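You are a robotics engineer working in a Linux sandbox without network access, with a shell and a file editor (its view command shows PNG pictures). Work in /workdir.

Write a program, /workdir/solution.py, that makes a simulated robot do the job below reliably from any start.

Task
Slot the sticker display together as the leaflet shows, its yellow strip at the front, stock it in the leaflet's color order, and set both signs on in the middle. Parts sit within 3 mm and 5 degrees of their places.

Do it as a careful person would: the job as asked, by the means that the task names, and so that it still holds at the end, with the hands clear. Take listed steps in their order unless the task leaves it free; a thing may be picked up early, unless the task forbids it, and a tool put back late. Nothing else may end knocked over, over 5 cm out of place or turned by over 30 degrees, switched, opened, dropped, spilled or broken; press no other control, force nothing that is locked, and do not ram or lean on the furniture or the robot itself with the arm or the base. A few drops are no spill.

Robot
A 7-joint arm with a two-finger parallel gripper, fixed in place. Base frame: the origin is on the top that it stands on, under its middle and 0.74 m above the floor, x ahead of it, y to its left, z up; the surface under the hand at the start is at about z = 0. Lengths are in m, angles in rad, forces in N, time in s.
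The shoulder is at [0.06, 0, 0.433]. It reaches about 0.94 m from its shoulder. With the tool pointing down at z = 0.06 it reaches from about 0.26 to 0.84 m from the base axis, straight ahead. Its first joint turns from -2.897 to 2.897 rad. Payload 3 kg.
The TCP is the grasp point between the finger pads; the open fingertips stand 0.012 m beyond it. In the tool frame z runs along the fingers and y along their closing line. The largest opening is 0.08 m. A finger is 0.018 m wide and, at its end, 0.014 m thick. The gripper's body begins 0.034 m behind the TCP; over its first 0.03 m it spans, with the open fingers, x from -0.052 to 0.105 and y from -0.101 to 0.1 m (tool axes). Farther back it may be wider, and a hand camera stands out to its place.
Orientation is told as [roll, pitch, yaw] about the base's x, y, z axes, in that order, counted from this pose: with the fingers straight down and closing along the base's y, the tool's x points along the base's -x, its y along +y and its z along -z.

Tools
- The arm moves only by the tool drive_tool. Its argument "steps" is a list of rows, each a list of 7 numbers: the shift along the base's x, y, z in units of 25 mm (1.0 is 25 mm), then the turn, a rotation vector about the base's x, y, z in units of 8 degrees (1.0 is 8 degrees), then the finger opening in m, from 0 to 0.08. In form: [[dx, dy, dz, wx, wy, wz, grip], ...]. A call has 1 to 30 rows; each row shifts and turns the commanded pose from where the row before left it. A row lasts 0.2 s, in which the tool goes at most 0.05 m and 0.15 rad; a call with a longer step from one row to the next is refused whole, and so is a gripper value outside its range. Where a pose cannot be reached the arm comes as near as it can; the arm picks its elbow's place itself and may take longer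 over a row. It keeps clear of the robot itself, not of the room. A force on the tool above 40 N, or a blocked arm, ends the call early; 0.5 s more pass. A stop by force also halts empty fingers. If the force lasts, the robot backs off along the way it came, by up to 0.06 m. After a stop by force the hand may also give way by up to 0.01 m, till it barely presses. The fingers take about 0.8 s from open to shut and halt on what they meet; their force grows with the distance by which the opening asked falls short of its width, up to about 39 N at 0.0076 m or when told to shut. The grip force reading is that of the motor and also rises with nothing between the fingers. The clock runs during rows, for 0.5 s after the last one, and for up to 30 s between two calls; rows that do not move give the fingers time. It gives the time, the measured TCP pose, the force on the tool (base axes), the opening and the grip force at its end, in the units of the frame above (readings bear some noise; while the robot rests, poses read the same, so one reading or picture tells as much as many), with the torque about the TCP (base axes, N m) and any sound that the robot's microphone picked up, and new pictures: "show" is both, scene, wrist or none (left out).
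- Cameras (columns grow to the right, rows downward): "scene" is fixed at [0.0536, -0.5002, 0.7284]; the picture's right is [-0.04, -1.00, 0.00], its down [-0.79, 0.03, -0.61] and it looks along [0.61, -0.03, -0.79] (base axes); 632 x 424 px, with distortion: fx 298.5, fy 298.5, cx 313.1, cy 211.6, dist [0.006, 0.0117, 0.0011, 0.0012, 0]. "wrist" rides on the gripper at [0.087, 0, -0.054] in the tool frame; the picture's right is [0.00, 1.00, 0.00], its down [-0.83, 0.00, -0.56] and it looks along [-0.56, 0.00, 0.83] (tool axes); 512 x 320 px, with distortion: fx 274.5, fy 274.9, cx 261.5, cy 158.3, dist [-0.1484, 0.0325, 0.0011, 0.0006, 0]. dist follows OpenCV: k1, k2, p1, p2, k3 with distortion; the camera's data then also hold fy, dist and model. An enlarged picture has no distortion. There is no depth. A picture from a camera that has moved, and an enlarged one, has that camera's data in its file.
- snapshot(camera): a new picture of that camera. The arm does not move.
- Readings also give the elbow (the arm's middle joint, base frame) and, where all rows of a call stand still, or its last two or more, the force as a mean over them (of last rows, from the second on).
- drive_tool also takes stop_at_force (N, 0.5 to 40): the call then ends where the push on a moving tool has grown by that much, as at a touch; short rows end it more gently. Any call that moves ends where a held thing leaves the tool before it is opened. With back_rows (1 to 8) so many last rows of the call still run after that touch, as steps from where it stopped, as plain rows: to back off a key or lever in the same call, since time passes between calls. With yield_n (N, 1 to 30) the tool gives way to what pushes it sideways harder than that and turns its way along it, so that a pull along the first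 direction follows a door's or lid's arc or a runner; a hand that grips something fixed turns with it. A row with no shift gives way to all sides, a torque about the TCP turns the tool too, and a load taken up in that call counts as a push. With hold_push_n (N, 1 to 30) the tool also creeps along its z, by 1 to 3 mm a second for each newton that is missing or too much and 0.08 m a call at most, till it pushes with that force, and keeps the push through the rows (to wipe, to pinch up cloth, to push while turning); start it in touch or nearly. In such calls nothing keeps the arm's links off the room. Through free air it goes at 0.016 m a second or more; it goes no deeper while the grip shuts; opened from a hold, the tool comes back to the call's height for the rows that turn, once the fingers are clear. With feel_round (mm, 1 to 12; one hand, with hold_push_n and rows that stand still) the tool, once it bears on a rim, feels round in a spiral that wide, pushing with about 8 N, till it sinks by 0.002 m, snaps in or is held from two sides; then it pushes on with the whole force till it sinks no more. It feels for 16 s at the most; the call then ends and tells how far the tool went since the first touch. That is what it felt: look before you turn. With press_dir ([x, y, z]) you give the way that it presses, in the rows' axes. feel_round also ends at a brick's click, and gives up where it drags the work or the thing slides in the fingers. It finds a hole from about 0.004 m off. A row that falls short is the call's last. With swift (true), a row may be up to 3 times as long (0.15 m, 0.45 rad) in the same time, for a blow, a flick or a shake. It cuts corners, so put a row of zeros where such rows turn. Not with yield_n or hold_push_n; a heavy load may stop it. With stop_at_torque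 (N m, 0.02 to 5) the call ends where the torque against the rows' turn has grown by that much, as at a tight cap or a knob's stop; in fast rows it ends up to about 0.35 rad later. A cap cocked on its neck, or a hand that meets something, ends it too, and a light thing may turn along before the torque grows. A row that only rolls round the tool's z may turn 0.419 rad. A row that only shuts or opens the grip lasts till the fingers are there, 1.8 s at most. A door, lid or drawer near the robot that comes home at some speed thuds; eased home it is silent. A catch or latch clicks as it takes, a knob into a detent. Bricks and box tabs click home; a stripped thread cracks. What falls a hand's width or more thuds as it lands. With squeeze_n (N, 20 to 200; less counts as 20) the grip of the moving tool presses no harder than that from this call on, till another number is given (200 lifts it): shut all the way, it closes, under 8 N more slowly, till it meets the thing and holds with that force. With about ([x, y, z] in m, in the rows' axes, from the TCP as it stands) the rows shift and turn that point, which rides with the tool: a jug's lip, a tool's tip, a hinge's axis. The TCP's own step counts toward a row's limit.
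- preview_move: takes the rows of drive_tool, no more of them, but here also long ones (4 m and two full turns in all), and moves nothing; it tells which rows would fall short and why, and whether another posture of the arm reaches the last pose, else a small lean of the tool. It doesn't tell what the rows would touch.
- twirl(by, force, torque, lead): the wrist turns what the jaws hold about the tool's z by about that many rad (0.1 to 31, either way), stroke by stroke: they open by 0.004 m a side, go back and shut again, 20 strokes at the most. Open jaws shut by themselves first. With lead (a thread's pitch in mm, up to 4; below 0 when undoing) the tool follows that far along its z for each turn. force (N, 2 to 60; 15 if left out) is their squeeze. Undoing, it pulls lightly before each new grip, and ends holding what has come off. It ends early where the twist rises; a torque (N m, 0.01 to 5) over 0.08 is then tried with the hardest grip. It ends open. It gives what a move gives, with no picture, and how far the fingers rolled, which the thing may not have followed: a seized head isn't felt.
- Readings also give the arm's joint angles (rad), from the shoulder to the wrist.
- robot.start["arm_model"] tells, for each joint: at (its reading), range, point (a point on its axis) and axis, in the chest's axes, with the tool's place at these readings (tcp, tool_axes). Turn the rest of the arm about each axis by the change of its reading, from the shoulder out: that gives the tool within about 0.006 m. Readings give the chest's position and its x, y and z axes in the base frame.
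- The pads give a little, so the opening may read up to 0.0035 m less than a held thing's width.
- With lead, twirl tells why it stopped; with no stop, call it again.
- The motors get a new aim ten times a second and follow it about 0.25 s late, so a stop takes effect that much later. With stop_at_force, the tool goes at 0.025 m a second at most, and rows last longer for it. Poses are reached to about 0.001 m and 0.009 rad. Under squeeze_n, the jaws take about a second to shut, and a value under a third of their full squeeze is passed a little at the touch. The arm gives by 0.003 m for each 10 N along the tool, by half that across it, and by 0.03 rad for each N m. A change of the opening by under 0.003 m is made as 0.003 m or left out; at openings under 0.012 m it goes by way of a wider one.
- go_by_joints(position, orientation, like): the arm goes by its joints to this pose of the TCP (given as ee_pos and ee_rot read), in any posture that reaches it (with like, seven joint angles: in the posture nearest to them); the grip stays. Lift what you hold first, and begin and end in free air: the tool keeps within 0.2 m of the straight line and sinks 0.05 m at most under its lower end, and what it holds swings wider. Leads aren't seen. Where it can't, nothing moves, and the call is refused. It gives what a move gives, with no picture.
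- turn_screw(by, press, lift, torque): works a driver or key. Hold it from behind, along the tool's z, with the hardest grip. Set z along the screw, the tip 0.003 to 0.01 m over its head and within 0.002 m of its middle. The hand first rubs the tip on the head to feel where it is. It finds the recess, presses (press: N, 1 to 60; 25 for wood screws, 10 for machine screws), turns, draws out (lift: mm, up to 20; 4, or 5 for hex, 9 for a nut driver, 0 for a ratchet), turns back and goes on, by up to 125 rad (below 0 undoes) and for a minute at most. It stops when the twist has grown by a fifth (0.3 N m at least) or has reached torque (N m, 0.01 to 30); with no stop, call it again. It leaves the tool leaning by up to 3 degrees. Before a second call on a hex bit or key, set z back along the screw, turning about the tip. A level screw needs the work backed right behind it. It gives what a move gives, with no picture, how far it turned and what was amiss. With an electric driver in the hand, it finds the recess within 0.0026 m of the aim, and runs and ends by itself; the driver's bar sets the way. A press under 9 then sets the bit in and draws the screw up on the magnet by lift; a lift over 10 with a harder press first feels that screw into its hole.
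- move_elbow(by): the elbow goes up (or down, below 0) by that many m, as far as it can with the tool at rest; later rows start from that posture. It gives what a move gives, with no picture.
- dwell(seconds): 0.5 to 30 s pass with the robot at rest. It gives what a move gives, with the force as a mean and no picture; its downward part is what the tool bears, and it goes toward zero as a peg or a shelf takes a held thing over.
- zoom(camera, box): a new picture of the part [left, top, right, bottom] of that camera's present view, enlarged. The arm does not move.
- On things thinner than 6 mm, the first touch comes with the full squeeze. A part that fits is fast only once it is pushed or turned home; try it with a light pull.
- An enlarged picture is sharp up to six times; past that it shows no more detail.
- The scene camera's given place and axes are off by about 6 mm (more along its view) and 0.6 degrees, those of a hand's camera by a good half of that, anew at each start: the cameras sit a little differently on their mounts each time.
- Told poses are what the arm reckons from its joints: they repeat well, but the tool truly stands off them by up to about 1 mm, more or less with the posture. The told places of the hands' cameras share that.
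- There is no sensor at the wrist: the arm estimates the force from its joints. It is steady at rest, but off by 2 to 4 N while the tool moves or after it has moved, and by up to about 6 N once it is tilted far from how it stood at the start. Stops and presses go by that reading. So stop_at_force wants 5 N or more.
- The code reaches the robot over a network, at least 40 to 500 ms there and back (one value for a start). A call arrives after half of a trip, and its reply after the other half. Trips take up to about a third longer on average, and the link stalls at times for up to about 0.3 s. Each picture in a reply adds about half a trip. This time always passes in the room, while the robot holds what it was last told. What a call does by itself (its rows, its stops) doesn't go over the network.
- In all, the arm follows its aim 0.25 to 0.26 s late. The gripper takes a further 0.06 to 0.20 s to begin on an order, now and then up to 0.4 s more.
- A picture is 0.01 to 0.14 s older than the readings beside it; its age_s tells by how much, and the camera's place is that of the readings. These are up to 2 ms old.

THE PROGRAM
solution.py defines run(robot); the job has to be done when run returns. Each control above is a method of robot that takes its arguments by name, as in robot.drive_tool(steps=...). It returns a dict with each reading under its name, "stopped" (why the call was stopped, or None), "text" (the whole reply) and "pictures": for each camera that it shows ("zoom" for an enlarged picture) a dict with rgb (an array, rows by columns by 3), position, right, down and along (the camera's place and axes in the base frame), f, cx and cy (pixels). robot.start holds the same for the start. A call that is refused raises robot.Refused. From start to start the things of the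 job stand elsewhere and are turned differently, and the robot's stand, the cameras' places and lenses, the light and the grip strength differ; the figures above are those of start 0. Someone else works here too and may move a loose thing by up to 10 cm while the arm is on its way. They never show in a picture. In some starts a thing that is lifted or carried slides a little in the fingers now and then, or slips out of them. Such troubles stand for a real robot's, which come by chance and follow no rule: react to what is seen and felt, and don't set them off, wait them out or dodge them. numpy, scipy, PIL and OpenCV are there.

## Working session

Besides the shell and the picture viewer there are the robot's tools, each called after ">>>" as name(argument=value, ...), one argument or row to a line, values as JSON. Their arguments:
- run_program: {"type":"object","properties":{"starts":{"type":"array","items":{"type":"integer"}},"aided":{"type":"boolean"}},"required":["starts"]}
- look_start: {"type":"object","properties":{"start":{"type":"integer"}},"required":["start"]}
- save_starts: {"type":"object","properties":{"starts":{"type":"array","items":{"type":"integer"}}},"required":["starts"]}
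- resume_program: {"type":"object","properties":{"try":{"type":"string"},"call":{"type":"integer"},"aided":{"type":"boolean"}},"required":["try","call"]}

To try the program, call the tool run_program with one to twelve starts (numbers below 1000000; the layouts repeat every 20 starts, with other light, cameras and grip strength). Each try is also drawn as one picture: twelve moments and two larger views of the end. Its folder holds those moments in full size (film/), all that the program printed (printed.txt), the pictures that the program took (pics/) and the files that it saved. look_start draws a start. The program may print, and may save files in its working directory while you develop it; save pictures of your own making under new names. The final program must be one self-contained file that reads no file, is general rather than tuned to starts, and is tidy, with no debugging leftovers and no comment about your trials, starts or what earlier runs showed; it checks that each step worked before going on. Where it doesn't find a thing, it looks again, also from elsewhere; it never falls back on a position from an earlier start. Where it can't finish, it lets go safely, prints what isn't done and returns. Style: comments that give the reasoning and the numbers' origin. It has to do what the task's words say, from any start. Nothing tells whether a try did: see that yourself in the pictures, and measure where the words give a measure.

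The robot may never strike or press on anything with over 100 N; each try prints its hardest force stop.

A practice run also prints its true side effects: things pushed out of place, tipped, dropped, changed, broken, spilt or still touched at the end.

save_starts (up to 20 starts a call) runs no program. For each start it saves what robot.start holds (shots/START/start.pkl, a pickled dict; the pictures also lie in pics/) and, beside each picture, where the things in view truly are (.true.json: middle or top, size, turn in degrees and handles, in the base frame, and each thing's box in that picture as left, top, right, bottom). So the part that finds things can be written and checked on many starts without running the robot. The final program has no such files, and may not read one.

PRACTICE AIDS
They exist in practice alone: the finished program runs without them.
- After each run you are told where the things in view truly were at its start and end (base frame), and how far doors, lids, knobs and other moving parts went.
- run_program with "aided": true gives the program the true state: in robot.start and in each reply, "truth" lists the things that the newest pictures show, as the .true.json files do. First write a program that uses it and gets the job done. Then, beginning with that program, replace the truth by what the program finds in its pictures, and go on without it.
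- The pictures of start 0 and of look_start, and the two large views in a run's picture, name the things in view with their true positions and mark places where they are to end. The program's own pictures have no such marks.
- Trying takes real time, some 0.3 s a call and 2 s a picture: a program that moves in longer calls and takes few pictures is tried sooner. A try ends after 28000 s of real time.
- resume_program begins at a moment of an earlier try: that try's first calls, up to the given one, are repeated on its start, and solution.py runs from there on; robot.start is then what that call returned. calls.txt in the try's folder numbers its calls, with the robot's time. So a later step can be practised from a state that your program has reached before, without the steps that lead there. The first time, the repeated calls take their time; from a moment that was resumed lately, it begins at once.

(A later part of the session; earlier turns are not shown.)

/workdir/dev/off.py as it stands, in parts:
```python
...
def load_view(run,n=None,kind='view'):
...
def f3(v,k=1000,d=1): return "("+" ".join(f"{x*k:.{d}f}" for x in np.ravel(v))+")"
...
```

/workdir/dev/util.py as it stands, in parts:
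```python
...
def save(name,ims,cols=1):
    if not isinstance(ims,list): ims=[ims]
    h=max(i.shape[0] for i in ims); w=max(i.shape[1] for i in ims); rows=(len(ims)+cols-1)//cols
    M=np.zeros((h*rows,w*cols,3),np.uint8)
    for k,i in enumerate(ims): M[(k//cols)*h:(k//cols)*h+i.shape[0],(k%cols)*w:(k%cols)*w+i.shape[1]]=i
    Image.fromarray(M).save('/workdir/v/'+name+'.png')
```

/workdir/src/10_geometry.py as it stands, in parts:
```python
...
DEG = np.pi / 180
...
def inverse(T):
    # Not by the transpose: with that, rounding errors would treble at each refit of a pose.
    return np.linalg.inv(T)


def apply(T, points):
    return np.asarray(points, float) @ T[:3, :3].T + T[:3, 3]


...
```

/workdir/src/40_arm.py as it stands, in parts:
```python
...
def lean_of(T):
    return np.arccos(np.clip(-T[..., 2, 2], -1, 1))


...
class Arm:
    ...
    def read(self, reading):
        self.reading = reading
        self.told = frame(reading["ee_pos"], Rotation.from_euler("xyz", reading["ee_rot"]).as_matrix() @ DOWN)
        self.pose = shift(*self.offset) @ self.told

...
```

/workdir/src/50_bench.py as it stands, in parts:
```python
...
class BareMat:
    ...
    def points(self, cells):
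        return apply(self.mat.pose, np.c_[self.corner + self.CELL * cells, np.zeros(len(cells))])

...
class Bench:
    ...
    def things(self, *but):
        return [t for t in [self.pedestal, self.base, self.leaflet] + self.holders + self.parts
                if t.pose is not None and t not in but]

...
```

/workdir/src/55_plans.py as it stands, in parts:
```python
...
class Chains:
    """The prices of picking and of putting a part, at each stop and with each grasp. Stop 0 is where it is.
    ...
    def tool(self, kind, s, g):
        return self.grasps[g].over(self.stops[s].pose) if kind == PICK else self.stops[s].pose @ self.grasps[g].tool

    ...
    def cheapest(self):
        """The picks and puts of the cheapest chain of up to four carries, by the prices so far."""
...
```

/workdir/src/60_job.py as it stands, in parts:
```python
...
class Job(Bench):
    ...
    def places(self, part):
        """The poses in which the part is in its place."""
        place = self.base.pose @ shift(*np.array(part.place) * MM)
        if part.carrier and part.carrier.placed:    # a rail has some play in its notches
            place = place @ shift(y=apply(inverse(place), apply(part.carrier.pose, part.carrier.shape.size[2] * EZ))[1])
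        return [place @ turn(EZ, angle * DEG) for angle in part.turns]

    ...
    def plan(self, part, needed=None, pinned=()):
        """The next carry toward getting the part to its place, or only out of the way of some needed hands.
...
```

```bash
cd /workdir && cat > /tmp/ch.py <<'E'
exec(open('/workdir/dev/off.py').read().split("if __name__")[0])
run,name=sys.argv[1:3]
st=sorted(glob.glob(f'/workdir/runs/{run}/state*.pkl')); job,_=load_view(run,int(st[0][-7:-4]),'state')
w=job.by[name]
for p in job.sequence:
    if p is w: break
    if not p.carrier and not p.holder:
        cells=np.argwhere(np.isfinite(job.bare.votes)); job.bare.votes[tuple(cells[np.linalg.norm(job.bare.points(cells)-p.middle*[1,1,0],axis=1)<0.045].T)]=1
    p.pose=job.places(p)[0]; p.placed=True
fc=Chains.first_carry
def f(self):
    t=time.time(); o=fc(self)
    print(self.part.name,len(self.stops),'reach',len(self.within_reach),'checks',len(self.checks),'done',len(self.rooms),'t %.1f'%(time.time()-t))
    for k,s,g in self.cheapest():
        P=self.stops[s].pose; print('   ',k,s,g,f3(apply(inverse(job.base.pose),P[:3,3]),d=0),P[2,:3].round(1),'lean %.0f price %.2f'%(lean_of(self.tool(k,s,g))/DEG,self.prices[k,s,g]),f3(self.grasps[g].tool[:3,3],d=0))
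    return o
Chains.first_carry=f
import cProfile,pstats
pr=cProfile.Profile(); pr.enable()
for k in range(3):
    c=job.plan(w); c.part.pose=c.stop.pose
    if c.stop.home: break
pr.disable(); pstats.Stats(pr).sort_stats('cumtime').print_stats(14)
im=np.zeros((*job.bare.votes.shape,3),np.uint8); im[job.bare.votes>0]=(60,80,160)
for t in job.things():
    im[job.bare.cells(apply(t.pose,t.shape.skin))]=(255,255,255)
save('a',[cv2.resize(im.transpose(1,0,2)[::-1],None,fx=4,fy=4,interpolation=0)],1)
E
python /tmp/ch.py 019_start70 'teal box' | cut -c1-150 | grep -v '^$'
```

```text
teal box 3 reach 1 checks 1 done 0 t 0.0
teal box 243 reach 85 checks 126 done 36 t 4.2
    0 0 116 (400 21 -18) [-0.  1. -0.] lean 15 price 4.13 (0 10 32)
    1 72 116 (167 -21 -10) [0. 1. 0.] lean 15 price 0.78 (0 10 32)
    0 72 132 (167 -21 -10) [0. 1. 0.] lean 45 price 5.43 (0 10 60)
    1 31 132 (217 77 -18) [0. 0. 1.] lean 45 price 0.98 (0 10 60)
    0 31 259 (217 77 -18) [0. 0. 1.] lean 0 price 3.00 (0 0 60)
    1 2 259 (1 -0 24) [-0.  0.  1.] lean 0 price 0.53 (0 0 60)
teal box 3 reach 3 checks 5 done 2 t 0.2
teal box 243 reach 18 checks 40 done 17 t 1.3
    0 0 132 (167 -21 -10) [0. 1. 0.] lean 45 price 5.49 (0 10 60)
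    1 31 132 (217 77 -18) [0. 0. 1.] lean 45 price 0.92 (0 10 60)
    0 31 259 (217 77 -18) [0. 0. 1.] lean 0 price 3.00 (0 0 60)
    1 2 259 (1 -0 24) [-0.  0.  1.] lean 0 price 0.51 (0 0 60)
teal box 3 reach 3 checks 21 done 14 t 0.4
    0 0 259 (217 77 -18) [0. 0. 1.] lean 0 price 3.09 (0 0 60)
    1 2 259 (1 -0 24) [-0.  0.  1.] lean 0 price 0.46 (0 0 60)
         3186403 function calls (3186366 primitive calls) in 7.076 seconds
   Ordered by: cumulative time
   List reduced from 229 to 14 due to restriction <14>
   ncalls  tottime  percall  cumtime  percall filename:lineno(function)
        3    0.000    0.000    7.076    2.359 <string>:1885(plan)
        5    0.000    0.000    6.210    1.242 /tmp/ch.py:11(f)
        5    0.002    0.000    6.207    1.241 <string>:1688(first_carry)
      193    0.000    0.000    6.127    0.032 {built-in method builtins.next}
  194/193    0.017    0.000    6.127    0.032 <string>:1656(check)
      110    0.030    0.000    4.604    0.042 <string>:1648(check_reach)
      110    0.961    0.009    3.907    0.036 <string>:853(solve)
     4219    1.362    0.000    1.706    0.000 <string>:835(forward)
      789    0.299    0.000    1.334    0.002 <string>:1221(distances)
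    66125    0.804    0.000    0.804    0.000 {method 'reduce' of 'numpy.ufunc' objects}
     9589    0.111    0.000    0.682    0.000 <string>:876(eased)
        2    0.001    0.000    0.535    0.268 <string>:1864(parking)
       10    0.142    0.014    0.496    0.050 <string>:1189(free_poses)
```

View /workdir/v/a.png

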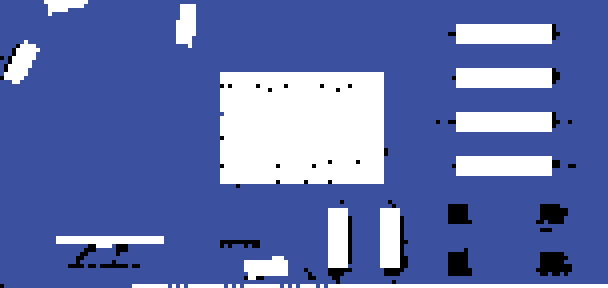

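```bash
cd /workdir && for s in 64 66 70 71; do grep -m1 "took header\|took small" runs/019_start$s/log.txt | cut -c1-90; done; for s in 64 67 71 75 61; do echo == $s; grep -A7 "LOST" runs/019_start$s/log.txt | grep "LOST\|seek\|faced" | head -8 | cut -c1-150; done
```

```text
[191  305s]   took header sign (0 0 76) w 3 open 24 gap 2.9 lean 0 roll 0 price 0.01 r 0.6
[174  366s]   took header sign (0 0 76) w 3 open 22 gap 3.0 lean 1 roll 0 price 0.01 r 0.6
[167  286s]   took header sign (0 0 76) w 3 open 24 gap 3.1 lean 1 roll 0 price 0.01 r 0.6
[155  249s]   took header sign (0 0 76) w 3 open 15 gap 2.1 lean 0 roll 0 price 0.38 r 0.7
== 64
[ 50   97s]   LOST high step
[ 54  105s]   seek high step True (261.5 -191.4 33.6)  TRUE-est (1 -0 -1) tilt 0/0 yaw 0
[180  290s]   LOST header sign
[184  294s]   seek header sign True (629.1 139.1 47.8) 
[286  450s]   LOST red box
[290  456s]   seek red box True (904.4 39.7 42.0)  TRUE-est (-1 -0 -1) tilt 0/0 yaw 2
[315  491s]   LOST red box
[319  495s]   seek red box False False 
== 67
[418  675s]   LOST green box
[422  682s]   seek green box True (750.4 249.0 19.0)  TRUE-est (-0 0 -1) tilt 90/90 yaw 1
[440  727s]   LOST brown box
[444  732s]   seek brown box False False 
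[446  739s]   seek brown box False False 
[449  752s]   seek brown box False False 
[460  781s]   seek brown box False False 
[553  940s]   LOST header sign
== 71
[373  613s]   LOST teal box
[377  619s]   seek teal box False False 
[379  625s]   seek teal box False False 
[382  638s]   seek teal box True (708.4 -165.5 17.9)  TRUE-est (-4 3 12) tilt 115/90 yaw 7
[448  764s]   LOST teal box
[453  775s]   seek teal box False False 
[455  782s]   seek teal box False False 
[458  794s]   seek teal box True (706.7 -165.6 18.0)  TRUE-est (-2 1 12) tilt 115/90 yaw 2
== 75
[111  218s]   LOST middle rail
[115  222s]   seek middle rail True (405.5 -71.8 10.4)  TRUE-est (0 2 5) tilt 111/90 yaw -0
== 61
```

```bash
cd /workdir && wc -l src/*.py dev/hooks.py && cat dev/cfg.json && cat build.sh && ls
```

```text
   260 src/10_geometry.py
   109 src/20_kit.py
   380 src/30_vision.py
   218 src/40_arm.py
   179 src/45_parts.py
   441 src/50_bench.py
   122 src/55_plans.py
   425 src/60_job.py
   155 dev/hooks.py
  2289 total
{"real": 5400, "scene": 0, "calls": 8, "resume": [["/workdir/runs/019_start73",213],["/workdir/runs/019_start75",113]]}
#!/bin/bash
cd /workdir
if [ "$1" = final ]; then cat src/*.py > solution.py; else cat src/*.py dev/hooks.py > solution.py; fi
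python -m py_compile solution.py && python -m pyflakes solution.py 2>/dev/null; wc -l solution.py
__pycache__
build.sh
dev
pics
runs
shots
solution.py
src
start0
v
```

```bash
cd /workdir && cat src/00*.py src/10_geometry.py src/20_kit.py
```

```text
import collections
import contextlib
import functools
import itertools

import cv2
import numpy as np
from scipy.ndimage import distance_transform_edt, maximum_filter1d
from scipy.optimize import linear_sum_assignment
from scipy.spatial import ConvexHull
from scipy.spatial.transform import Rotation

MM = 0.001
DEG = np.pi / 180
EX, EY, EZ = np.eye(3)


# ----------------------------------------------------------------------------
# Frames: 4 x 4 matrices, metres
# ----------------------------------------------------------------------------

def frame(origin=(0, 0, 0), axes=None):
    T = np.eye(4)
    T[:3, 3] = origin
    if axes is not None:
        T[:3, :3] = axes
    return T


def shift(x=0.0, y=0.0, z=0.0):
    return frame((x, y, z))


def turn(axis, angle):
    return frame(axes=Rotation.from_rotvec(np.asarray(axis, float) * angle).as_matrix())


def twist(six):
    """The frame for a shift (three numbers) and a rotation vector (three more); or many at once."""
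    six = np.array(six, float)
    T = np.zeros(six.shape[:-1] + (4, 4))
    T[..., :3, :3] = Rotation.from_rotvec(six[..., 3:].reshape(-1, 3)).as_matrix().reshape(T[..., :3, :3].shape)
    T[..., :3, 3], T[..., 3, 3] = six[..., :3], 1
    return T


def untwist(T):
    return np.r_[T[:3, 3], Rotation.from_matrix(T[:3, :3]).as_rotvec()]


def inverse(T):
    # Not by the transpose: with that, rounding errors would treble at each refit of a pose.
    return np.linalg.inv(T)


def apply(T, points):
    return np.asarray(points, float) @ T[:3, :3].T + T[:3, 3]


def unit(v):
    v = np.asarray(v, float)
    return v / np.maximum(np.linalg.norm(v, axis=-1, keepdims=True), 1e-12)


def heading(v):
    return np.arctan2(v[1], v[0])


def apart(A, B):
    """Distance and angle between two frames."""
    six = untwist(inverse(A) @ B)
    return np.linalg.norm(six[:3]), np.linalg.norm(six[3:])


def between(A, B, share):
    """The frame that share of the way from A to B, on a straight line and the short way round."""
    spin = Rotation.from_matrix(B[:3, :3] @ A[:3, :3].T).as_rotvec()
    return frame(A[:3, 3] + share * (B[:3, 3] - A[:3, 3]),
                 Rotation.from_rotvec(share * spin).as_matrix() @ A[:3, :3])


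def corners_of(low, high):
    return np.array(list(itertools.product(*zip(low, high))), float)


def distances_to_blocks(points, blocks):
    """From each point to the nearest block (low and high corner); zero if it lies inside."""
    outside = np.maximum(0, np.maximum(blocks[:, None, 0] - points, points - blocks[:, None, 1]))
    return np.sqrt((outside ** 2).sum(2).min(0))


def scatter(count, dimensions):
    """Evenly spread points in the unit square or cube (an additive recurrence: no grid, no clumps)."""
    root = 2.0
    for _ in range(20):
        root = (1 + root) ** (1 / (dimensions + 1))
    return (0.5 + np.outer(np.arange(count), root ** -np.arange(1, dimensions + 1.0))) % 1


class Shape:
    """A rigid thing in its own frame, built in millimetres and kept in metres.

    It has four descriptions: points along its edges and coloured specks on its faces (both
    are matched with pictures), convex solids (they hide what is behind them) and points on
    its skin (for clearances).
    """

    def __init__(self, colour, speck_area=4.0):
        self.colour = colour
        self.speck_area = speck_area
        self.edge_step = 0.4 * speck_area ** 0.5
        # One row per edge point: place, direction, the normals of the two faces that meet
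        # there, and the way to the brighter side where that is known.
        self.edges = np.zeros((0, 5, 3))
        self.specks = np.zeros((0, 2, 3))     # place and normal
        self.paints = np.zeros(0, "U8")       # each speck's colour
        self.solids = []
        self.skin = np.zeros((0, 3))
        self.vertices = np.zeros((0, 3))

    def edge(self, a, b, normal, other, bright=(0, 0, 0)):
        count = max(1, int(np.linalg.norm(b - a) / self.edge_step))
        rows = np.empty((count, 5, 3))
        rows[:, 0] = (a + np.outer((np.arange(count) + 0.5) / count, b - a)) * MM
        rows[:, 1:] = [unit(b - a), normal, other, bright]
        self.edges = np.concatenate([self.edges, rows])

    @staticmethod
    def within(outline, normal, points):
        flat = np.delete(np.eye(3), np.argmax(abs(normal)), axis=1)
        polygon = (outline @ flat).astype(np.float32)
        return np.array([cv2.pointPolygonTest(polygon, tuple(p), False) >= 0 for p in points @ flat], bool)

    def face(self, outline, normal):
        outline = np.array(outline)
        u = unit(outline[1] - outline[0]) if len(outline) == 4 else np.eye(3)[np.argmin(abs(normal))]
        axes = np.array([u, np.cross(normal, u)])
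        flat = (outline - outline[0]) @ axes.T
        size = np.ptp(flat, axis=0)
        points = outline[0] + (flat.min(0) + size * scatter(round(size.prod() / self.speck_area), 2)) @ axes
        points = points[self.within(outline, normal, points)]
        rows = np.stack([points * MM, np.tile(normal, (len(points), 1))], 1)
        self.specks = np.concatenate([self.specks, rows])
        self.paints = np.append(self.paints, [self.colour] * len(points))

    def solid(self, vertices):
        vertices, step = np.array(vertices, float), 2 * self.speck_area ** 0.5
        hull = ConvexHull(vertices)
        self.solids.append(np.unique(np.round(hull.equations, 6), axis=0) * [1, 1, 1, MM])
        self.vertices = np.concatenate([self.vertices, vertices * MM])
        points = [self.skin / MM, vertices]
        for triangle in vertices[hull.simplices]:
            a, b, c = min(itertools.permutations(triangle), key=lambda t: np.linalg.norm(t[2] - t[1]))
            for s in np.linspace(0, 1, int(np.linalg.norm(b - a) / step) + 2):
                p, q = a + s * (b - a), a + s * (c - a)
                points.append(np.linspace(p, q, int(np.linalg.norm(q - p) / step) + 2))
        points = np.concatenate(points)
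        _, first = np.unique(np.round(points / (0.7 * step)), axis=0, return_index=True)
        self.skin = np.concatenate([points[first], vertices]) * MM
        return self

    def prism(self, outline, low, high, axis):
        """Edges and faces of an anticlockwise outline drawn out along x (0), y (1) or z (2)."""
        u, v = np.delete(np.eye(3), axis, axis=0)
        w = np.eye(3)[axis]
        points = [a * u + b * v for a, b in outline]
        steps = [np.subtract(q, p) for p, q in zip(outline, outline[1:] + outline[:1])]
        normals = [unit(d[1] * u - d[0] * v) for d in steps]
        for i, p in enumerate(points):
            q = points[(i + 1) % len(points)]
            self.face([p + low * w, q + low * w, q + high * w, p + high * w], normals[i])
            self.edge(p + low * w, q + low * w, normals[i], -w)
            self.edge(p + high * w, q + high * w, normals[i], w)
            if normals[i] @ normals[i - 1] < 0.9:
                self.edge(p + low * w, p + high * w, normals[i], normals[i - 1])
        self.face([p + low * w for p in points], -w)
        self.face([p + high * w for p in points], w)
        return self

    def block(self, low, high):
        (x0, y0, z0), (x1, y1, z1) = low, high
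        return self.prism([(x0, y0), (x1, y0), (x1, y1), (x0, y1)], z0, z1, 2).solid(corners_of(low, high))

    def plate(self, lower, upper, thickness):
        """A sheet in the x-z plane between two profiles, both given from left to right."""
        self.prism(lower + upper[::-1], -thickness / 2, thickness / 2, 1)
        cuts = sorted({x for x, _ in lower + upper})
        for x0, x1 in zip(cuts, cuts[1:]):
            self.solid([(x, y, np.interp(x + nudge, *zip(*profile)))
                        for x, nudge in ((x0, 1e-6), (x1, -1e-6)) for profile in (lower, upper)
                        for y in (-thickness / 2, thickness / 2)])
        return self

    def mark(self, outline, normal, colour, brightness=0):
        """Print or a hole on a face. No colour: any will do. Its rim counts as an edge where the
        inside is known to be brighter (1) or darker (-1) than the outside."""
        outline = np.array(outline, float)
        on = np.nonzero((self.specks[:, 1] @ normal > 0.9)
                        & (abs((self.specks[:, 0] / MM - outline[0]) @ normal) < 0.5))[0]
        self.paints[on[self.within(outline, normal, self.specks[on, 0] / MM)]] = colour
        for a, b in zip(outline, np.roll(outline, -1, axis=0)) if brightness else ():
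            inward = np.cross(normal, unit(b - a))
            self.edge(a, b, normal, normal, brightness * inward * np.sign(inward @ (outline.mean(0) - a)))
        return self

    def colours(self):
        return [self.colour] + sorted(set(self.paints) - {self.colour, ""})

    def probes(self):
        return Probes(self)

    def corners(self):
        return corners_of(self.vertices.min(0), self.vertices.max(0))

    @property
    def size(self):
        return np.ptp(self.vertices, axis=0)

    @property
    def middle(self):
        return self.corners.mean(0)


class Probes:
    """Places at which a picture is asked about a shape: the specks, which should show their
    colour, and a halo 2 mm outside the edges, which should not where an edge is the outline."""

    def __init__(self, shape):
        specks, paints = shape.specks[shape.paints != ""], shape.paints[shape.paints != ""]
        halo = shape.edges[:, 0] + 2 * MM * unit(shape.edges[:, 2] + shape.edges[:, 3])
        hull = ConvexHull(shape.vertices).equations
        outer = ((halo @ hull[:, :3].T + hull[:, 3]).max(1) > MM) & ~shape.edges[:, 4].any(1)
        self.place = np.r_[specks[:, 0], halo[outer]].astype(np.float32)
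        self.normals = [np.r_[specks[:, 1], shape.edges[outer, k]].astype(np.float32) for k in (2, 3)]
        self.paint = np.r_[[shape.colours.index(paint) for paint in paints], [0] * outer.sum()]
        self.sign = np.r_[[1] * len(specks), [-1] * outer.sum()].astype(np.float32)
        # The halo counts as a band 3 mm wide.
        self.area = np.where(self.sign > 0, shape.speck_area, 3 * shape.edge_step).astype(np.float32) * MM ** 2

    def cover(self, eyes, pick=slice(None)):
        """The area that each probe stands for, as seen from each eye."""
        place = self.place[pick]
        first, second = (eyes @ n[pick].T - (place * n[pick]).sum(1) for n in self.normals)
        distance = np.sqrt((eyes ** 2).sum(1)[:, None] - 2 * eyes @ place.T + (place ** 2).sum(1))
        return self.area[pick] * np.where(self.sign[pick] > 0, np.maximum(first, 0) / distance, first * second < 0)


def oblong(centre, length, width, u=EX, v=EY):
    return [np.array(centre) + i * length / 2 * u + j * width / 2 * v
            for i, j in ((-1, -1), (1, -1), (1, 1), (-1, 1))]


def circle(centre, radius, u=EX, v=EY, count=20):
    return [np.array(centre) + radius * (np.cos(a) * u + np.sin(a) * v)
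            for a in np.arange(count) * 2 * np.pi / count]


# ----------------------------------------------------------------------------
# The kit. All sizes (mm) were measured in enlarged pictures of its parts.
# A part's frame sits under its middle, x along it, z up. The display's frame sits on the
# middle of the base's top, x to the right and y to the back as seen from the yellow strip.
# ----------------------------------------------------------------------------

# Brown is sought before orange: it may pass for orange, but not the other way round.
BOX_COLOURS = ("red", "brown", "orange", "yellow", "green", "teal", "blue", "purple", "pink")
MAT_HEIGHT = 9
BASE_HEIGHT = 18
SIDE_X = 74.55                                # the two slots
SLOT_DEPTH = 8
PEG_Y = (-2.5, 22.0)                          # low step, high step
PEG_HEIGHT = 9
RAIL_Y = (-36.75, -12.25, 12.25, 36.75)       # the sides' notches; the last takes the back panel
RISE = 24                                     # from one tier to the next
BOX_PITCH = 47


def base_shape():
    shape = Shape("wood", 9.0).block((-100, -68, -BASE_HEIGHT), (100, 68, 0))
    for x in (-SIDE_X, SIDE_X):
        shape.mark(oblong((x, 0, 0), 7.3, 101.1), EZ, "", -1)
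    shape.mark(oblong((0, -59.55, 0.4), 150.1, 10.9), EZ, "", -1)
    return shape.mark(oblong((0, -59.55, 0.4), 146.9, 7.8), EZ, "yellow", 1)


def step_shape(height):
    shape = Shape("wood").block((-70.75, -11.85, 0), (70.75, 11.85, height))
    for x in (-45, 45):
        shape.mark(circle((x, 0, 0), 3.5), -EZ, "", -1).mark(circle((x, 0, height), 3.5), EZ, "", -1)
    return shape


def side_shape():
    upper = []
    for tier, x in enumerate(RAIL_Y):
        top, floor = 30 + RISE * tier, 19 + RISE * tier if tier < 3 else 79
        upper += [(x - 8, top)] if tier else [(-50, top - 3), (-47, top)]
        upper += [(x - 4.4, top), (x - 2.9, top - 1.5), (x - 2.9, floor), (x + 2.9, floor), (x + 2.9, top - 1.5)]
    upper += [(x + 4.4, top), (46, top), (50, top - 4)]
    return Shape("mint").plate([(-50, 2), (-48, 0), (48, 0), (50, 2)], upper, 6)


def rail_shape(height):
    half = [(69.6, 0), (71.1, 1.5), (71.1, height / 2), (77.9, height / 2), (77.9, 1.5), (79.4, 0),
            (86.5, 0), (89.5, 3)]
    upper = [(-89.5, height - 3), (-86.5, height), (86.5, height), (89.5, height - 3)]
    return Shape("white").plate([(-x, z) for x, z in half[::-1]] + half, upper, 5)


def holder_shape(length):
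    """The two bars between which a side or a rail stands on the mat."""
    shape = Shape("wood").solid(corners_of((-length / 2, 3.4, 0), (length / 2, 10, 10)))
    return shape.solid(corners_of((-length / 2, -10, 0), (length / 2, -3.4, 10)))


def box_shape(colour):
    shape = Shape(colour).block((-23, -8.5, 0), (23, 8.5, 64))
    for normal in (EY, -EY):
        # The white ring lies nearer the top, so it tells which end is up.
        shape.mark(circle(8.5 * normal + 41 * EZ, 17.5, EX, EZ), normal, "white", 1)
        shape.mark(circle(8.5 * normal + 41 * EZ, 11.5, EX, EZ), normal, "")
        shape.mark(oblong(8.5 * normal + 12 * EZ, 38, 8, EX, EZ), normal, "")
    return shape


def sign_shape(colour, leg, width, height, picture):
    """A board 3 mm thick on a forked foot."""
    shape = Shape(colour, width / 36).block((-width / 2, -1.5, leg + 3), (width / 2, 1.5, height))
    shape.prism([(-4.1, 0), (-2.9, 0), (-2.9, leg), (2.9, leg), (2.9, 0), (4.1, 0), (4.1, leg + 3), (-4.1, leg + 3)],
                -15, 15, 0)
    for y0, y1, z0 in ((-4.1, -2.9, 0), (2.9, 4.1, 0), (-2.9, 2.9, leg)):
        shape.solid(corners_of((-15, y0, z0), (15, y1, leg + 3)))
    for normal in (EY, -EY):
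        shape.mark(oblong(1.5 * normal + picture[0] * EZ, *picture[1:], EX, EZ), normal, "")
    return shape


PLAN_MIDDLE = np.array([151, 0, 44.7])    # the leaflet's view from above: where it is, and its scale
PLAN_SCALE = 0.45


def leaflet_shape():
    """An A3 sheet, with twelve drawings in three rows; it is read from its -y side."""
    shape = Shape("white", 36.0).block((-210, 0, 0), (210, 3, 297))
    for x, z in itertools.product((-151, -50, 50, 151), (45, 131, 217)):
        shape.mark(oblong((x, 0, z), 70, 54, EX, EZ), -EY, "")
    shape.mark(oblong(PLAN_MIDDLE, 200 * PLAN_SCALE, 136 * PLAN_SCALE, EX, EZ), -EY, "wood", -1)
    return shape.mark(oblong(PLAN_MIDDLE, 179 * PLAN_SCALE, 84 * PLAN_SCALE, EX, EZ), -EY, "")


def mat_shape():
    return Shape("mat", 100.0).block((-380, -180, -1), (380, 180, 0))


def table_shape():
    """The wood round the mat, in the mat's frame."""
    shape = Shape("wood", 1e5)
    for side in (-1, 1):
        shape.solid(corners_of((side * 378, -2000, -2), (side * 2000, 2000, -1)))
        shape.solid(corners_of((-2000, side * 178, -2), (2000, side * 2000, -1)))
    return shape


def pedestal_shape():
    """The robot's own slab and column, in the base frame."""
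    shape = Shape("black", 25.0).solid(corners_of((-215, -135, 0), (150, 225, 103)))
    return shape.solid(corners_of((-110, -90, 103), (130, 90, 300)))cat: 'src/00*.py': No such file or directory
```

```bash
cd /workdir && cat src/30_vision.py
```

```text
# ----------------------------------------------------------------------------
# Seeing: colours give a thing's rough pose, its edges the exact one
# ----------------------------------------------------------------------------

# Each colour from deep shade to full light, as a camera of average gain shows it.
PALETTE = {
    "mat": ((26, 42, 61), (40, 57, 78), (62, 79, 103), (88, 108, 137)),
    "wood": ((47, 35, 6), (72, 57, 27), (121, 97, 61), (199, 163, 115)),
    "white": ((68, 66, 56), (89, 88, 78), (132, 130, 121), (205, 202, 190)),
    "mint": ((20, 48, 32), (38, 69, 55), (73, 102, 84), (122, 162, 142)),
    "amber": ((74, 52, 2), (115, 88, 8), (137, 105, 16), (180, 137, 30)),
    "red": ((46, 1, 1), (84, 5, 3), (127, 21, 14), (190, 43, 38)),
    "orange": ((79, 39, 1), (115, 59, 3), (165, 87, 13), (232, 123, 30)),
    "yellow": ((84, 70, 1), (120, 100, 3), (165, 142, 16), (229, 192, 33)),
    "green": ((2, 42, 5), (6, 67, 17), (27, 99, 33), (57, 140, 66)),
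    "teal": ((1, 44, 42), (2, 66, 66), (11, 100, 96), (28, 144, 138)),
    "blue": ((1, 16, 46), (2, 31, 74), (14, 54, 116), (43, 89, 170)),
    "purple": ((22, 2, 44), (43, 7, 68), (70, 30, 100), (110, 63, 151)),
    "pink": ((76, 23, 48), (106, 48, 74), (158, 88, 112), (233, 136, 169)),
    "brown": ((27, 9, 1), (46, 23, 3), (76, 40, 14), (108, 67, 39)),
}
LOOK_ALIKES = {"orange": "brown", "yellow": "amber", "amber": "yellow"}     # what may pass for each, in shade


def tint(rgb):
    """Two numbers for the hue and its strength, and the logarithm of the brightness."""
    r, g, b = np.moveaxis(np.asarray(rgb, np.float32) + 8, -1, 0)    # the offset calms grain in the dark
    total = r + g + b
    return np.stack([r - b, (2 * g - r - b) / 3 ** 0.5], -1) / total[..., None], np.log(total / 3)


def colour_misfit(rgb, colour, gain):
    """Squared distance from a colour of the palette, in units of its spread over light and shade."""
    hue, light = tint(rgb / gain)
    shades = np.concatenate([np.linspace(*pair, 4) for pair in itertools.pairwise(PALETTE[colour])])
    hues, lights = tint(np.minimum(shades, 255 / gain))     # a bright camera cuts off the strongest channel
    expected = np.stack([np.interp(light, lights, h) for h in hues.T], -1)
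    strength, way, miss = np.linalg.norm(expected, axis=-1), unit(expected), hue - expected
    grain = 0.9 / np.exp(light) / np.sqrt(gain.mean())
    along, across = (miss * way).sum(-1), miss[..., 0] * way[..., 1] - miss[..., 1] * way[..., 0]
    beyond = np.maximum(0, np.maximum(lights[0] - light, light - lights[-1]) - 0.12)
    return ((along / (0.02 + 0.1 * strength + grain)) ** 2 + (across / (0.008 + 0.035 * strength + grain)) ** 2
            + (beyond / 0.12) ** 2)


@functools.cache
def likeness_tables(gain):
    """How well each colour fits, beside the best one (0 to 1), for 64 levels of red, green and blue.
    The levels go by the square root, so they are finer in the dark."""
    rgb = (np.indices((64, 64, 64), np.float32).reshape(3, -1).T + 0.5) ** 2 / 16
    misfits = {colour: colour_misfit(rgb, colour, np.float32(gain)) for colour in PALETTE}
    best = np.minimum(np.min(list(misfits.values()), axis=0), 12)
    return {colour: (1 / (1 + np.exp(np.minimum(misfit - best - 3, 30)))).astype(np.float32)
            for colour, misfit in misfits.items()}


class Thing:
    def __init__(self, name, shape, pose=None):
        self.name, self.shape, self.pose = name, shape, pose

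    @property
    def middle(self):
        return apply(self.pose, self.shape.middle)

    @property
    def bottom(self):
        return apply(self.pose, self.shape.vertices)[:, 2].min()

    def hit(self, eye, rays):
        """How far each ray from the eye goes till it enters the thing (infinity if it doesn't)."""
        eye, rays = apply(inverse(self.pose), eye), rays @ self.pose[:3, :3]

        def entry(planes, rays):
            # Shrunk a little, so that a solid does not hide its own edges.
            height, fall = planes[:, :3] @ eye + planes[:, 3] + 0.15 * MM, -planes[:, :3] @ rays.T + 1e-12
            cut = height[:, None] / fall
            first, last = np.where(fall > 0, cut, 0).max(0), np.where(fall < 0, cut, np.inf).min(0)
            return np.where(first < last, first, np.inf)

        low, high = self.shape.corners[[0, -1]]
        depth = entry(np.c_[np.r_[np.eye(3), -np.eye(3)], np.r_[-high, low]], rays)
        near = np.isfinite(depth)
        if near.any():
            depth[near] = np.min([entry(planes, rays[near]) for planes in self.shape.solids], axis=0)
        return depth


class Camera:
    """What is learnt about a camera: how it sits off its told pose, and the gain of its red, green and blue."""

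    def __init__(self):
        self.error = np.zeros(6)
        self.gain = np.ones(3)


class View:
    """An enlarged (so undistorted) picture."""

    def __init__(self, picture, camera, hand=None):
        self.camera, self.hand = camera, hand
        self.rgb = picture["rgb"].astype(np.float32)
        self.told = frame(picture["position"], Rotation.from_matrix(
            np.transpose([picture[key] for key in ("right", "down", "along")])).as_matrix())
        self.f, self.centre = picture["f"], np.array([picture["cx"], picture["cy"]])
        self.size = np.array(self.rgb.shape[1::-1])
        r, g, b = np.moveaxis((4 * np.sqrt(cv2.GaussianBlur(self.rgb, (0, 0), 0.6))).astype(np.int32), -1, 0)
        self.levels = (r * 64 + g) * 64 + b
        self.shadows = {}

    @property
    def pose(self):
        return self.told @ twist(self.camera.error)

    def likeness(self, colour):
        return likeness_tables(tuple(self.camera.gain))[colour][self.levels]

    def bluest(self):
        """The pixels of the largest blue patch. That is the mat, whatever the camera's gain."""
        blue = -cv2.blur(tint(self.rgb)[0][..., 0], (5, 5))
        _, patches = cv2.connectedComponents((blue > max(0.01, 0.35 * np.quantile(blue, 0.98))).astype(np.uint8))
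        return patches == 1 + np.bincount(patches.ravel(), minlength=2)[1:].argmax()

    def project(self, points):
        q = apply(inverse(self.pose), points)
        return q[..., :2] / np.maximum(q[..., 2:], 1e-3) * self.f + self.centre

    def shows(self, pixels, border=0):
        return ((pixels >= border) & (pixels <= self.size - 1 - border)).all(-1)

    def rays(self, pixels):
        return unit(np.c_[(pixels - self.centre) / self.f, np.ones(len(pixels))]) @ self.pose[:3, :3].T

    def on_level(self, pixels, z):
        """Where these pixels' rays come down to a height."""
        eye, rays = self.pose[:3, 3], self.rays(pixels)
        return eye + rays * ((z - eye[2]) / np.minimum(rays[:, 2], -1e-3))[:, None]

    def shadow(self, thing):
        """The distance to a thing at every other pixel, kept for as long as it stays put."""
        relative = inverse(self.pose) @ thing.pose
        if thing not in self.shadows or not np.array_equal(self.shadows[thing][0], relative):
            depth = np.full(self.size[::-1] // 2, np.inf, np.float32)
            outline = self.project(apply(thing.pose, thing.shape.corners)) / 2
            if apply(relative, thing.shape.corners)[:, 2].min() < 0:    # it reaches behind the camera
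                outline = np.array([(0, 0), self.size])
            x0, y0, x1, y1 = np.clip([outline.min(0), outline.max(0) + 1], 0, self.size // 2).astype(int).ravel()
            y, x = np.mgrid[y0:y1, x0:x1].reshape(2, -1)
            depth[y, x] = thing.hit(self.pose[:3, 3], self.rays(2 * np.c_[x, y] + 0.5))
            self.shadows[thing] = relative, depth
        return self.shadows[thing][1]


class Evidence:
    """What one view says for and against a shape at any pose, given the things known already."""

    def __init__(self, view, shape, others):
        self.view, self.shape = view, shape
        depth = np.full(view.size[::-1] // 2, 9.0, np.float32)
        taken = np.zeros(depth.shape, np.uint8)
        for other in others + ([view.hand] if view.hand else []):
            depth = np.minimum(depth, view.shadow(other))
            if {shape.colour, LOOK_ALIKES.get(shape.colour)} & set(other.shape.colours):
                taken |= np.isfinite(view.shadow(other))
        size, spread = tuple(view.size), np.ones((3, 3), np.uint8)
        self.depth = cv2.resize(cv2.erode(depth, spread), size, interpolation=cv2.INTER_NEAREST)
        taken = cv2.resize(cv2.dilate(taken, spread), size, interpolation=cv2.INTER_NEAREST) > 0
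        self.votes = np.array([2 * view.likeness(colour) - 1 for colour in shape.colours])
        # Colour that a known thing accounts for speaks neither for this one nor against it.
        self.votes[0][taken] = np.minimum(self.votes[0][taken], 0)

    def weigh(self, poses, count=160):
        """For each pose, in m^2: the votes' sum, the area that is seen, the area that faces the camera,
        and the area that is seen but says nothing."""
        view, probes = self.view, self.shape.probes
        relative = (inverse(view.pose) @ poses).astype(np.float32)
        eyes = -np.einsum("nij,ni->nj", relative[:, :3, :3], relative[:, :3, 3])
        # A few probes stand in for all, drawn by how much of the picture they take up.
        share = np.cumsum(probes.cover(eyes[::1 + len(eyes) // 8]).mean(0) + 0.02 * probes.area)
        pick = np.searchsorted(share, (np.arange(count) + 0.5) / count * share[-1])
        area = probes.cover(eyes, pick) * (share[-1] / count / np.diff(share, prepend=0)[pick])
        x, y, z = (relative[:, :3, :3] @ probes.place[pick].T + relative[:, :3, 3:]).transpose(1, 0, 2)
        z = np.maximum(z, 1e-3)
        u, v = x / z * view.f + view.centre[0] + 0.5, y / z * view.f + view.centre[1] + 0.5
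        shown = (u >= 0) & (u < view.size[0]) & (v >= 0) & (v < view.size[1])
        pixel = (v * shown).astype(np.int32) * view.size[0] + (u * shown).astype(np.int32)
        seen = area * (shown & (self.depth.take(pixel) > np.sqrt(x * x + y * y + z * z) - 3 * MM))
        votes = self.votes.take(pixel + probes.paint[pick] * self.depth.size) * probes.sign[pick]
        return np.array([(seen * votes).sum(1), seen.sum(1), area.sum(1), (seen * (votes == 0)).sum(1)])


def climb(evidence, poses, pivot, spread, rounds=12, tries=40):
    """Improves each pose by random steps, dropping the worst as it goes; returns the rest, best first.
    The spread is given along and about the pivot's axes."""
    rng = np.random.default_rng(0)
    for k in range(rounds):
        # Each step is of its own size and leaves some axes alone, or the weak axes would never settle.
        size = 0.88 ** k * 10 ** rng.uniform(-0.7, 0.2, (len(poses), tries, 1))
        steps = rng.normal(size=(len(poses), tries, 6)) * spread * size * (rng.random((len(poses), tries, 6)) < 0.45)
        steps[:, 0] = 0
        trials = (poses @ pivot)[:, None] @ twist(steps) @ inverse(pivot)
        votes = sum(e.weigh(trials.reshape(-1, 4, 4))[0] for e in evidence).reshape(len(poses), tries)
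        order = np.argsort(-votes.max(1))[:max(1, len(poses) * 4 // 5)]
        poses = trials[order, votes.argmax(1)[order]]
    return poses


def edge_offsets(view, thing, others, reach):
    """Looks across the thing's visible edges for the picture's own. Returns the edge points (base frame),
    the pixels by which each would move per metre, and the offsets found (nan where there is no edge)."""
    C = view.pose
    points, ways = apply(thing.pose, thing.shape.edges[:, 0]), thing.shape.edges[:, 1:] @ thing.pose[:3, :3].T
    rays = unit(points - C[:3, 3])
    facing = -np.einsum("nkj,nj->nk", ways[:, 1:3], rays)
    keep = np.nonzero(view.shows(view.project(points), 4) & (facing.max(1) > 0.08)
                      & (abs((ways[:, 0] * rays).sum(1)) < 0.97))[0]
    for other in {thing, view.hand, *others} - {None}:
        keep = keep[other.hit(C[:3, 3], rays[keep]) > np.linalg.norm(points[keep] - C[:3, 3], axis=1)]
    if not len(keep):
        return np.zeros((0, 3)), np.zeros((0, 3)), np.zeros(0)
    points, ways, facing = points[keep], ways[keep], facing[keep]

    q, pixels = apply(inverse(C), points), view.project(points)
    motion = (C[:3, :2].T - q[:, :2, None] / q[:, 2:, None] * C[:3, 2]) * (view.f / q[:, 2:, None])
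    along = unit(np.einsum("nij,nj->ni", motion, ways[:, 0]))
    across = along[:, ::-1] * [-1, 1]
    across *= np.where(np.einsum("ni,nij,nj->n", across, motion, ways[:, 1] + ways[:, 2]) < 0, -1, 1)[:, None]
    slope = np.einsum("ni,nij->nj", across, motion)     # on the outline it points outward

    def profile(image, offsets, aside=0):
        spots = (pixels + aside * along)[:, None] + offsets[:, None] * across[:, None]
        return cv2.remap(image, spots.astype(np.float32), None, cv2.INTER_LINEAR, borderMode=cv2.BORDER_REPLICATE)

    offsets = np.arange(-reach - 1.5, reach + 1.6, 0.5)
    rgb = sum(profile(view.rgb, offsets, aside) for aside in (-2, -1, 0, 1, 2)) / (5 * view.camera.gain)
    change = rgb[:, 4:] + rgb[:, 3:-1] - rgb[:, 1:-3] - rgb[:, :-4]
    strength, offsets = np.linalg.norm(change, axis=2), offsets[3:-3]
    strength[(slope * ways[:, 3]).sum(1)[:, None] * change.sum(2) < 0] = 0
    before, peak, after = strength[:, :-2], strength[:, 1:-1], strength[:, 2:]
    merit = (peak > before) * (peak >= after) * (peak > 14) * np.sqrt(peak) * np.exp(-(offsets / reach) ** 2)
    # On the outline, the thing's colour lies inside and seldom outside; a fold has it on both sides.
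    own = view.likeness(thing.shape.colour)
    inside, outside = profile(own, offsets - 2), profile(own, offsets + 2)
    merit *= 0.2 + np.where((facing.min(1) < 0.08)[:, None], inside * (1 - 0.7 * outside), np.maximum(inside, outside))
    best = np.arange(len(points)), merit.argmax(1)
    found = offsets[best[1]] + 0.25 * (after - before)[best] / np.maximum(2 * peak - before - after, 1e-6)[best]
    return points, slope, np.where(merit[best] > 0, found, np.nan)


def fit(group, views, others, pivot, spread, reaches=(4, 3, 2, 2), loose_camera=None, fingers=False):
    """Moves a group of things as one, till their edges lie on those in the views.

    The spread says how far it may be off, along and about the axes of the pivot (a frame in the base
    frame). With loose_camera (a spread, too) the camera's error is fitted along. Returns the share
    of the edge points that lie on an edge, and that share among the edges across the axis where it is least:
    a long thing that is off lengthwise still has most of its edges right.
    """
    camera = views[0].camera
    poses, error = [thing.pose for thing in group], camera.error
    scale = np.r_[spread, np.zeros(6) if loose_camera is None else loose_camera] + 1e-9
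    state = np.zeros(12)
    for reach in reaches:
        here, rows, misses = pivot @ twist(state[:6] * scale[:6]), [], []
        for view in views:
            for thing in group + ([view.hand] if fingers else []):
                points, slope, offsets = edge_offsets(view, thing, [t for t in group + others if t is not thing], reach)
                rows.append(np.hstack([sign * part @ T[:3, :3] for sign, T in ((thing in group, here), (-1, view.pose))
                                       for part in (slope, np.cross(points - T[:3, 3], slope))]) * scale)
                misses.append(offsets)
        J, miss = np.concatenate(rows), np.concatenate(misses)
        across, found = unit(J[:, :3] / scale[:3]) ** 2, np.isfinite(miss)
        J, miss = J[found], miss[found]
        step = np.zeros(12)
        for _ in range(6):
            # Neighbouring points err together, so each counts as if it were off by 2 pixels.
            weight = 0.25 / (1 + ((miss - J @ step) / max(0.4, reach / 5)) ** 2)
            stiffness = J.T @ (J * weight[:, None]) + np.eye(12)
            step = np.linalg.solve(stiffness, J.T @ (weight * miss) - state)
        state += step
        found[found] = abs(miss - J @ step) < 0.8
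        move = pivot @ twist(state[:6] * scale[:6]) @ inverse(pivot)
        for thing, pose in zip(group, poses):
            thing.pose = move @ pose
        if loose_camera is not None:
            camera.error = error + state[6:] * scale[6:]
    return found.sum() / max(len(found), 20), (found @ across / np.maximum(across.sum(0), 1)).min()


def agreement(thing, views, others):
    """How well the colours bear out a thing's pose (-1 to 1), and how many times over it is seen.
    Where it stands before something of its own colour, that counts half."""
    sums = np.array([Evidence(view, thing.shape, others).weigh(thing.pose[None], 400)[:, 0] for view in views])
    return (sums[:, 0] + 0.5 * sums[:, 3]).sum() / max(sums[:, 1].sum(), 1e-9), (sums[:, 1] / sums[:, 2]).sum()


Trial = collections.namedtuple("Trial", "score merit pose")


def refine(thing, views, others, pivot, near, far, hints=()):
    """Brings a pose up to date, and returns its merit (agreement plus share of edges). The pivot is in the
    thing's frame. The pose should be right within the near spread. If the pictures leave a doubt, the hints (other
    poses) are tried, and colour leads the way over the far spread; but one view says little about depth, so
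    such a find has to be clearly better."""
    def tried(pose, spread, handicap):
        thing.pose = pose
        share, weakest = fit([thing], views, others, pose @ pivot, spread, (6, 4, 3, 2) if handicap else (5, 3, 2, 2))
        merit = agreement(thing, views, others)[0] + share
        return Trial(merit + weakest - handicap if merit > 1.1 or not handicap else 0, merit, thing.pose)

    before = thing.pose
    trials = [tried(before, near, 0)]
    if trials[0].score < 2.3:
        evidence = [Evidence(view, thing.shape, others) for view in views]
        starts = [*hints, climb(evidence, before[None], pivot, np.array(far), 16)[0]]
        trials += [tried(pose, np.maximum(near, 0.4 * np.array(far)), 0.45) for pose in starts]
    _, merit, thing.pose = max(trials, key=lambda trial: trial.score)
    return merit


def guesses(evidence, stance, floor, slack, count, tumbled):
    """Poses that lay some level edge of the shape along some bit of the outline of its colour."""
    rng, shape = np.random.default_rng(0), evidence[0].shape
    places, ways = apply(stance, shape.edges[:, 0]), shape.edges[:, 1] @ stance[:3, :3].T
    level = np.nonzero((abs(ways[:, 2]) < 0.01) & ~shape.edges[:, 4].any(1))[0]
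    outlines = []
    for e in evidence:
        patch = cv2.morphologyEx((e.votes[0] > 0.1).astype(np.uint8), cv2.MORPH_OPEN, np.ones((2, 2), np.uint8))
        lines = [c[:, 0] for c in cv2.findContours(patch, cv2.RETR_LIST, cv2.CHAIN_APPROX_NONE)[0] if len(c) > 24]
        chords = np.concatenate([np.c_[c, np.roll(c, 14, 0)] for c in lines] + [np.zeros((0, 4))]).reshape(-1, 2, 2)
        chords = chords[e.view.shows(chords, 2).all(1) & np.isfinite(floor(e.view.on_level(chords[:, 0], 0.03)))]
        outlines += [(e.view, chords)] if len(chords) else []
    poses = [np.zeros((0, 4, 4))]
    for view, chords in outlines:
        n = count // len(outlines)
        edge, chord = rng.choice(level, n), rng.choice(chords, n)
        underside = floor(view.on_level(chord[:, 0], 0.01 + places[edge, 2])) + rng.uniform(-slack, slack, n)
        a, b = (view.on_level(chord[:, k], np.nan_to_num(underside) + places[edge, 2]) for k in (0, 1))
        yaw = heading((b - a).T) - heading(ways[edge].T) + np.pi * rng.integers(2, size=n)
        turned = twist(np.outer(yaw, [0, 0, 0, 0, 0, 1]))
        if tumbled:     # two turns leave the edge on its line in the picture: about itself, and in the rays' plane
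            for axis, most in ((b - a, 45), (np.cross(b - a, a - view.pose[:3, 3]), 30)):
                turned = twist(np.c_[np.zeros((n, 3)), unit(axis) * rng.uniform(-most, most, (n, 1)) * DEG]) @ turned
        turned[:, :3, 3] = (a + b) / 2 - np.einsum("nij,nj->ni", turned[:, :3, :3], places[edge])
        poses.append(turned[abs(turned[:, 2, 3] - floor(turned[:, :3, 3])) <= slack] @ stance)
    return np.concatenate(poses)


def search(thing, views, others, stances, floor, slack=0.003, lean=0.0, tumbled=False):
    """Looks for a thing that rests in one of these stances: exactly, leaning by about so much round its x,
    or tumbled any way from there. floor(points) gives the height of its underside there, give or take the slack,
    and nan where it can't be. Returns (merit, pose) of the best find."""
    shape, finds = thing.shape, [(0.0, None)]
    evidence = [Evidence(view, shape, others) for view in views]
    for stance in stances if views else ():
        poses = guesses(evidence, stance, floor, slack, 9000 if tumbled else 3000, tumbled)
        votes = sum(e.weigh(poses, 64)[0] for e in evidence) if len(poses) else np.zeros(0)
        order = np.argsort(-votes)
        poses = poses[order[votes[order] > 0.5 * votes.max(initial=0)]]
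        x, y, z = np.ptp(apply(stance, shape.corners), axis=0)
        pivot = inverse(stance) @ shift(z=z / 2 * tumbled)
        tilts = 0.015 / np.maximum([y, x], z) if tumbled else np.array([lean, 0])
        rough = np.r_[0.003 + 0.05 * x, 0.003 + 0.05 * y, 0.005 if tumbled else 0.001, tilts, 0.008 / max(x, y)]
        fine = np.r_[0.003, 0.003, min(slack, 0.008), np.minimum(tilts, 0.05) + 0.004, 0.05]
        # Colour alone may favour a look-alike, so the three best places each get to show their edges.
        for _ in range(3):
            if not len(poses) or max(merit for merit, _ in finds) > 1.5:
                break
            offsets = apply(stance @ inverse(poses[0]), poses[:, :3, :3] @ shape.middle + poses[:, :3, 3])
            here = (abs(offsets[:, :2]) < 0.015 + 0.25 * np.array([x, y])).all(1)
            watching = [e for e in evidence if e.weigh(poses[:1], 32)[1].any()]
            if watching:
                pose = climb(watching, poses[here][:30 if tumbled else 10], pivot, rough, 20 if tumbled else 12)[0]
                trial = Thing(thing.name, shape, pose)
                share, _ = fit([trial], [e.view for e in watching], others, pose @ pivot, fine)
                sums = np.array([e.weigh(trial.pose[None], 400)[:, 0] for e in watching])
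                if (sums[:, 1] / sums[:, 2]).sum() > 0.4 and abs(trial.bottom - floor(trial.middle)) < 2.3 * slack:
                    finds.append((sums[:, 0].sum() / sums[:, 1].sum() + share, trial.pose))
            poses = poses[~here]
    return max(finds, key=lambda find: find[0])
```

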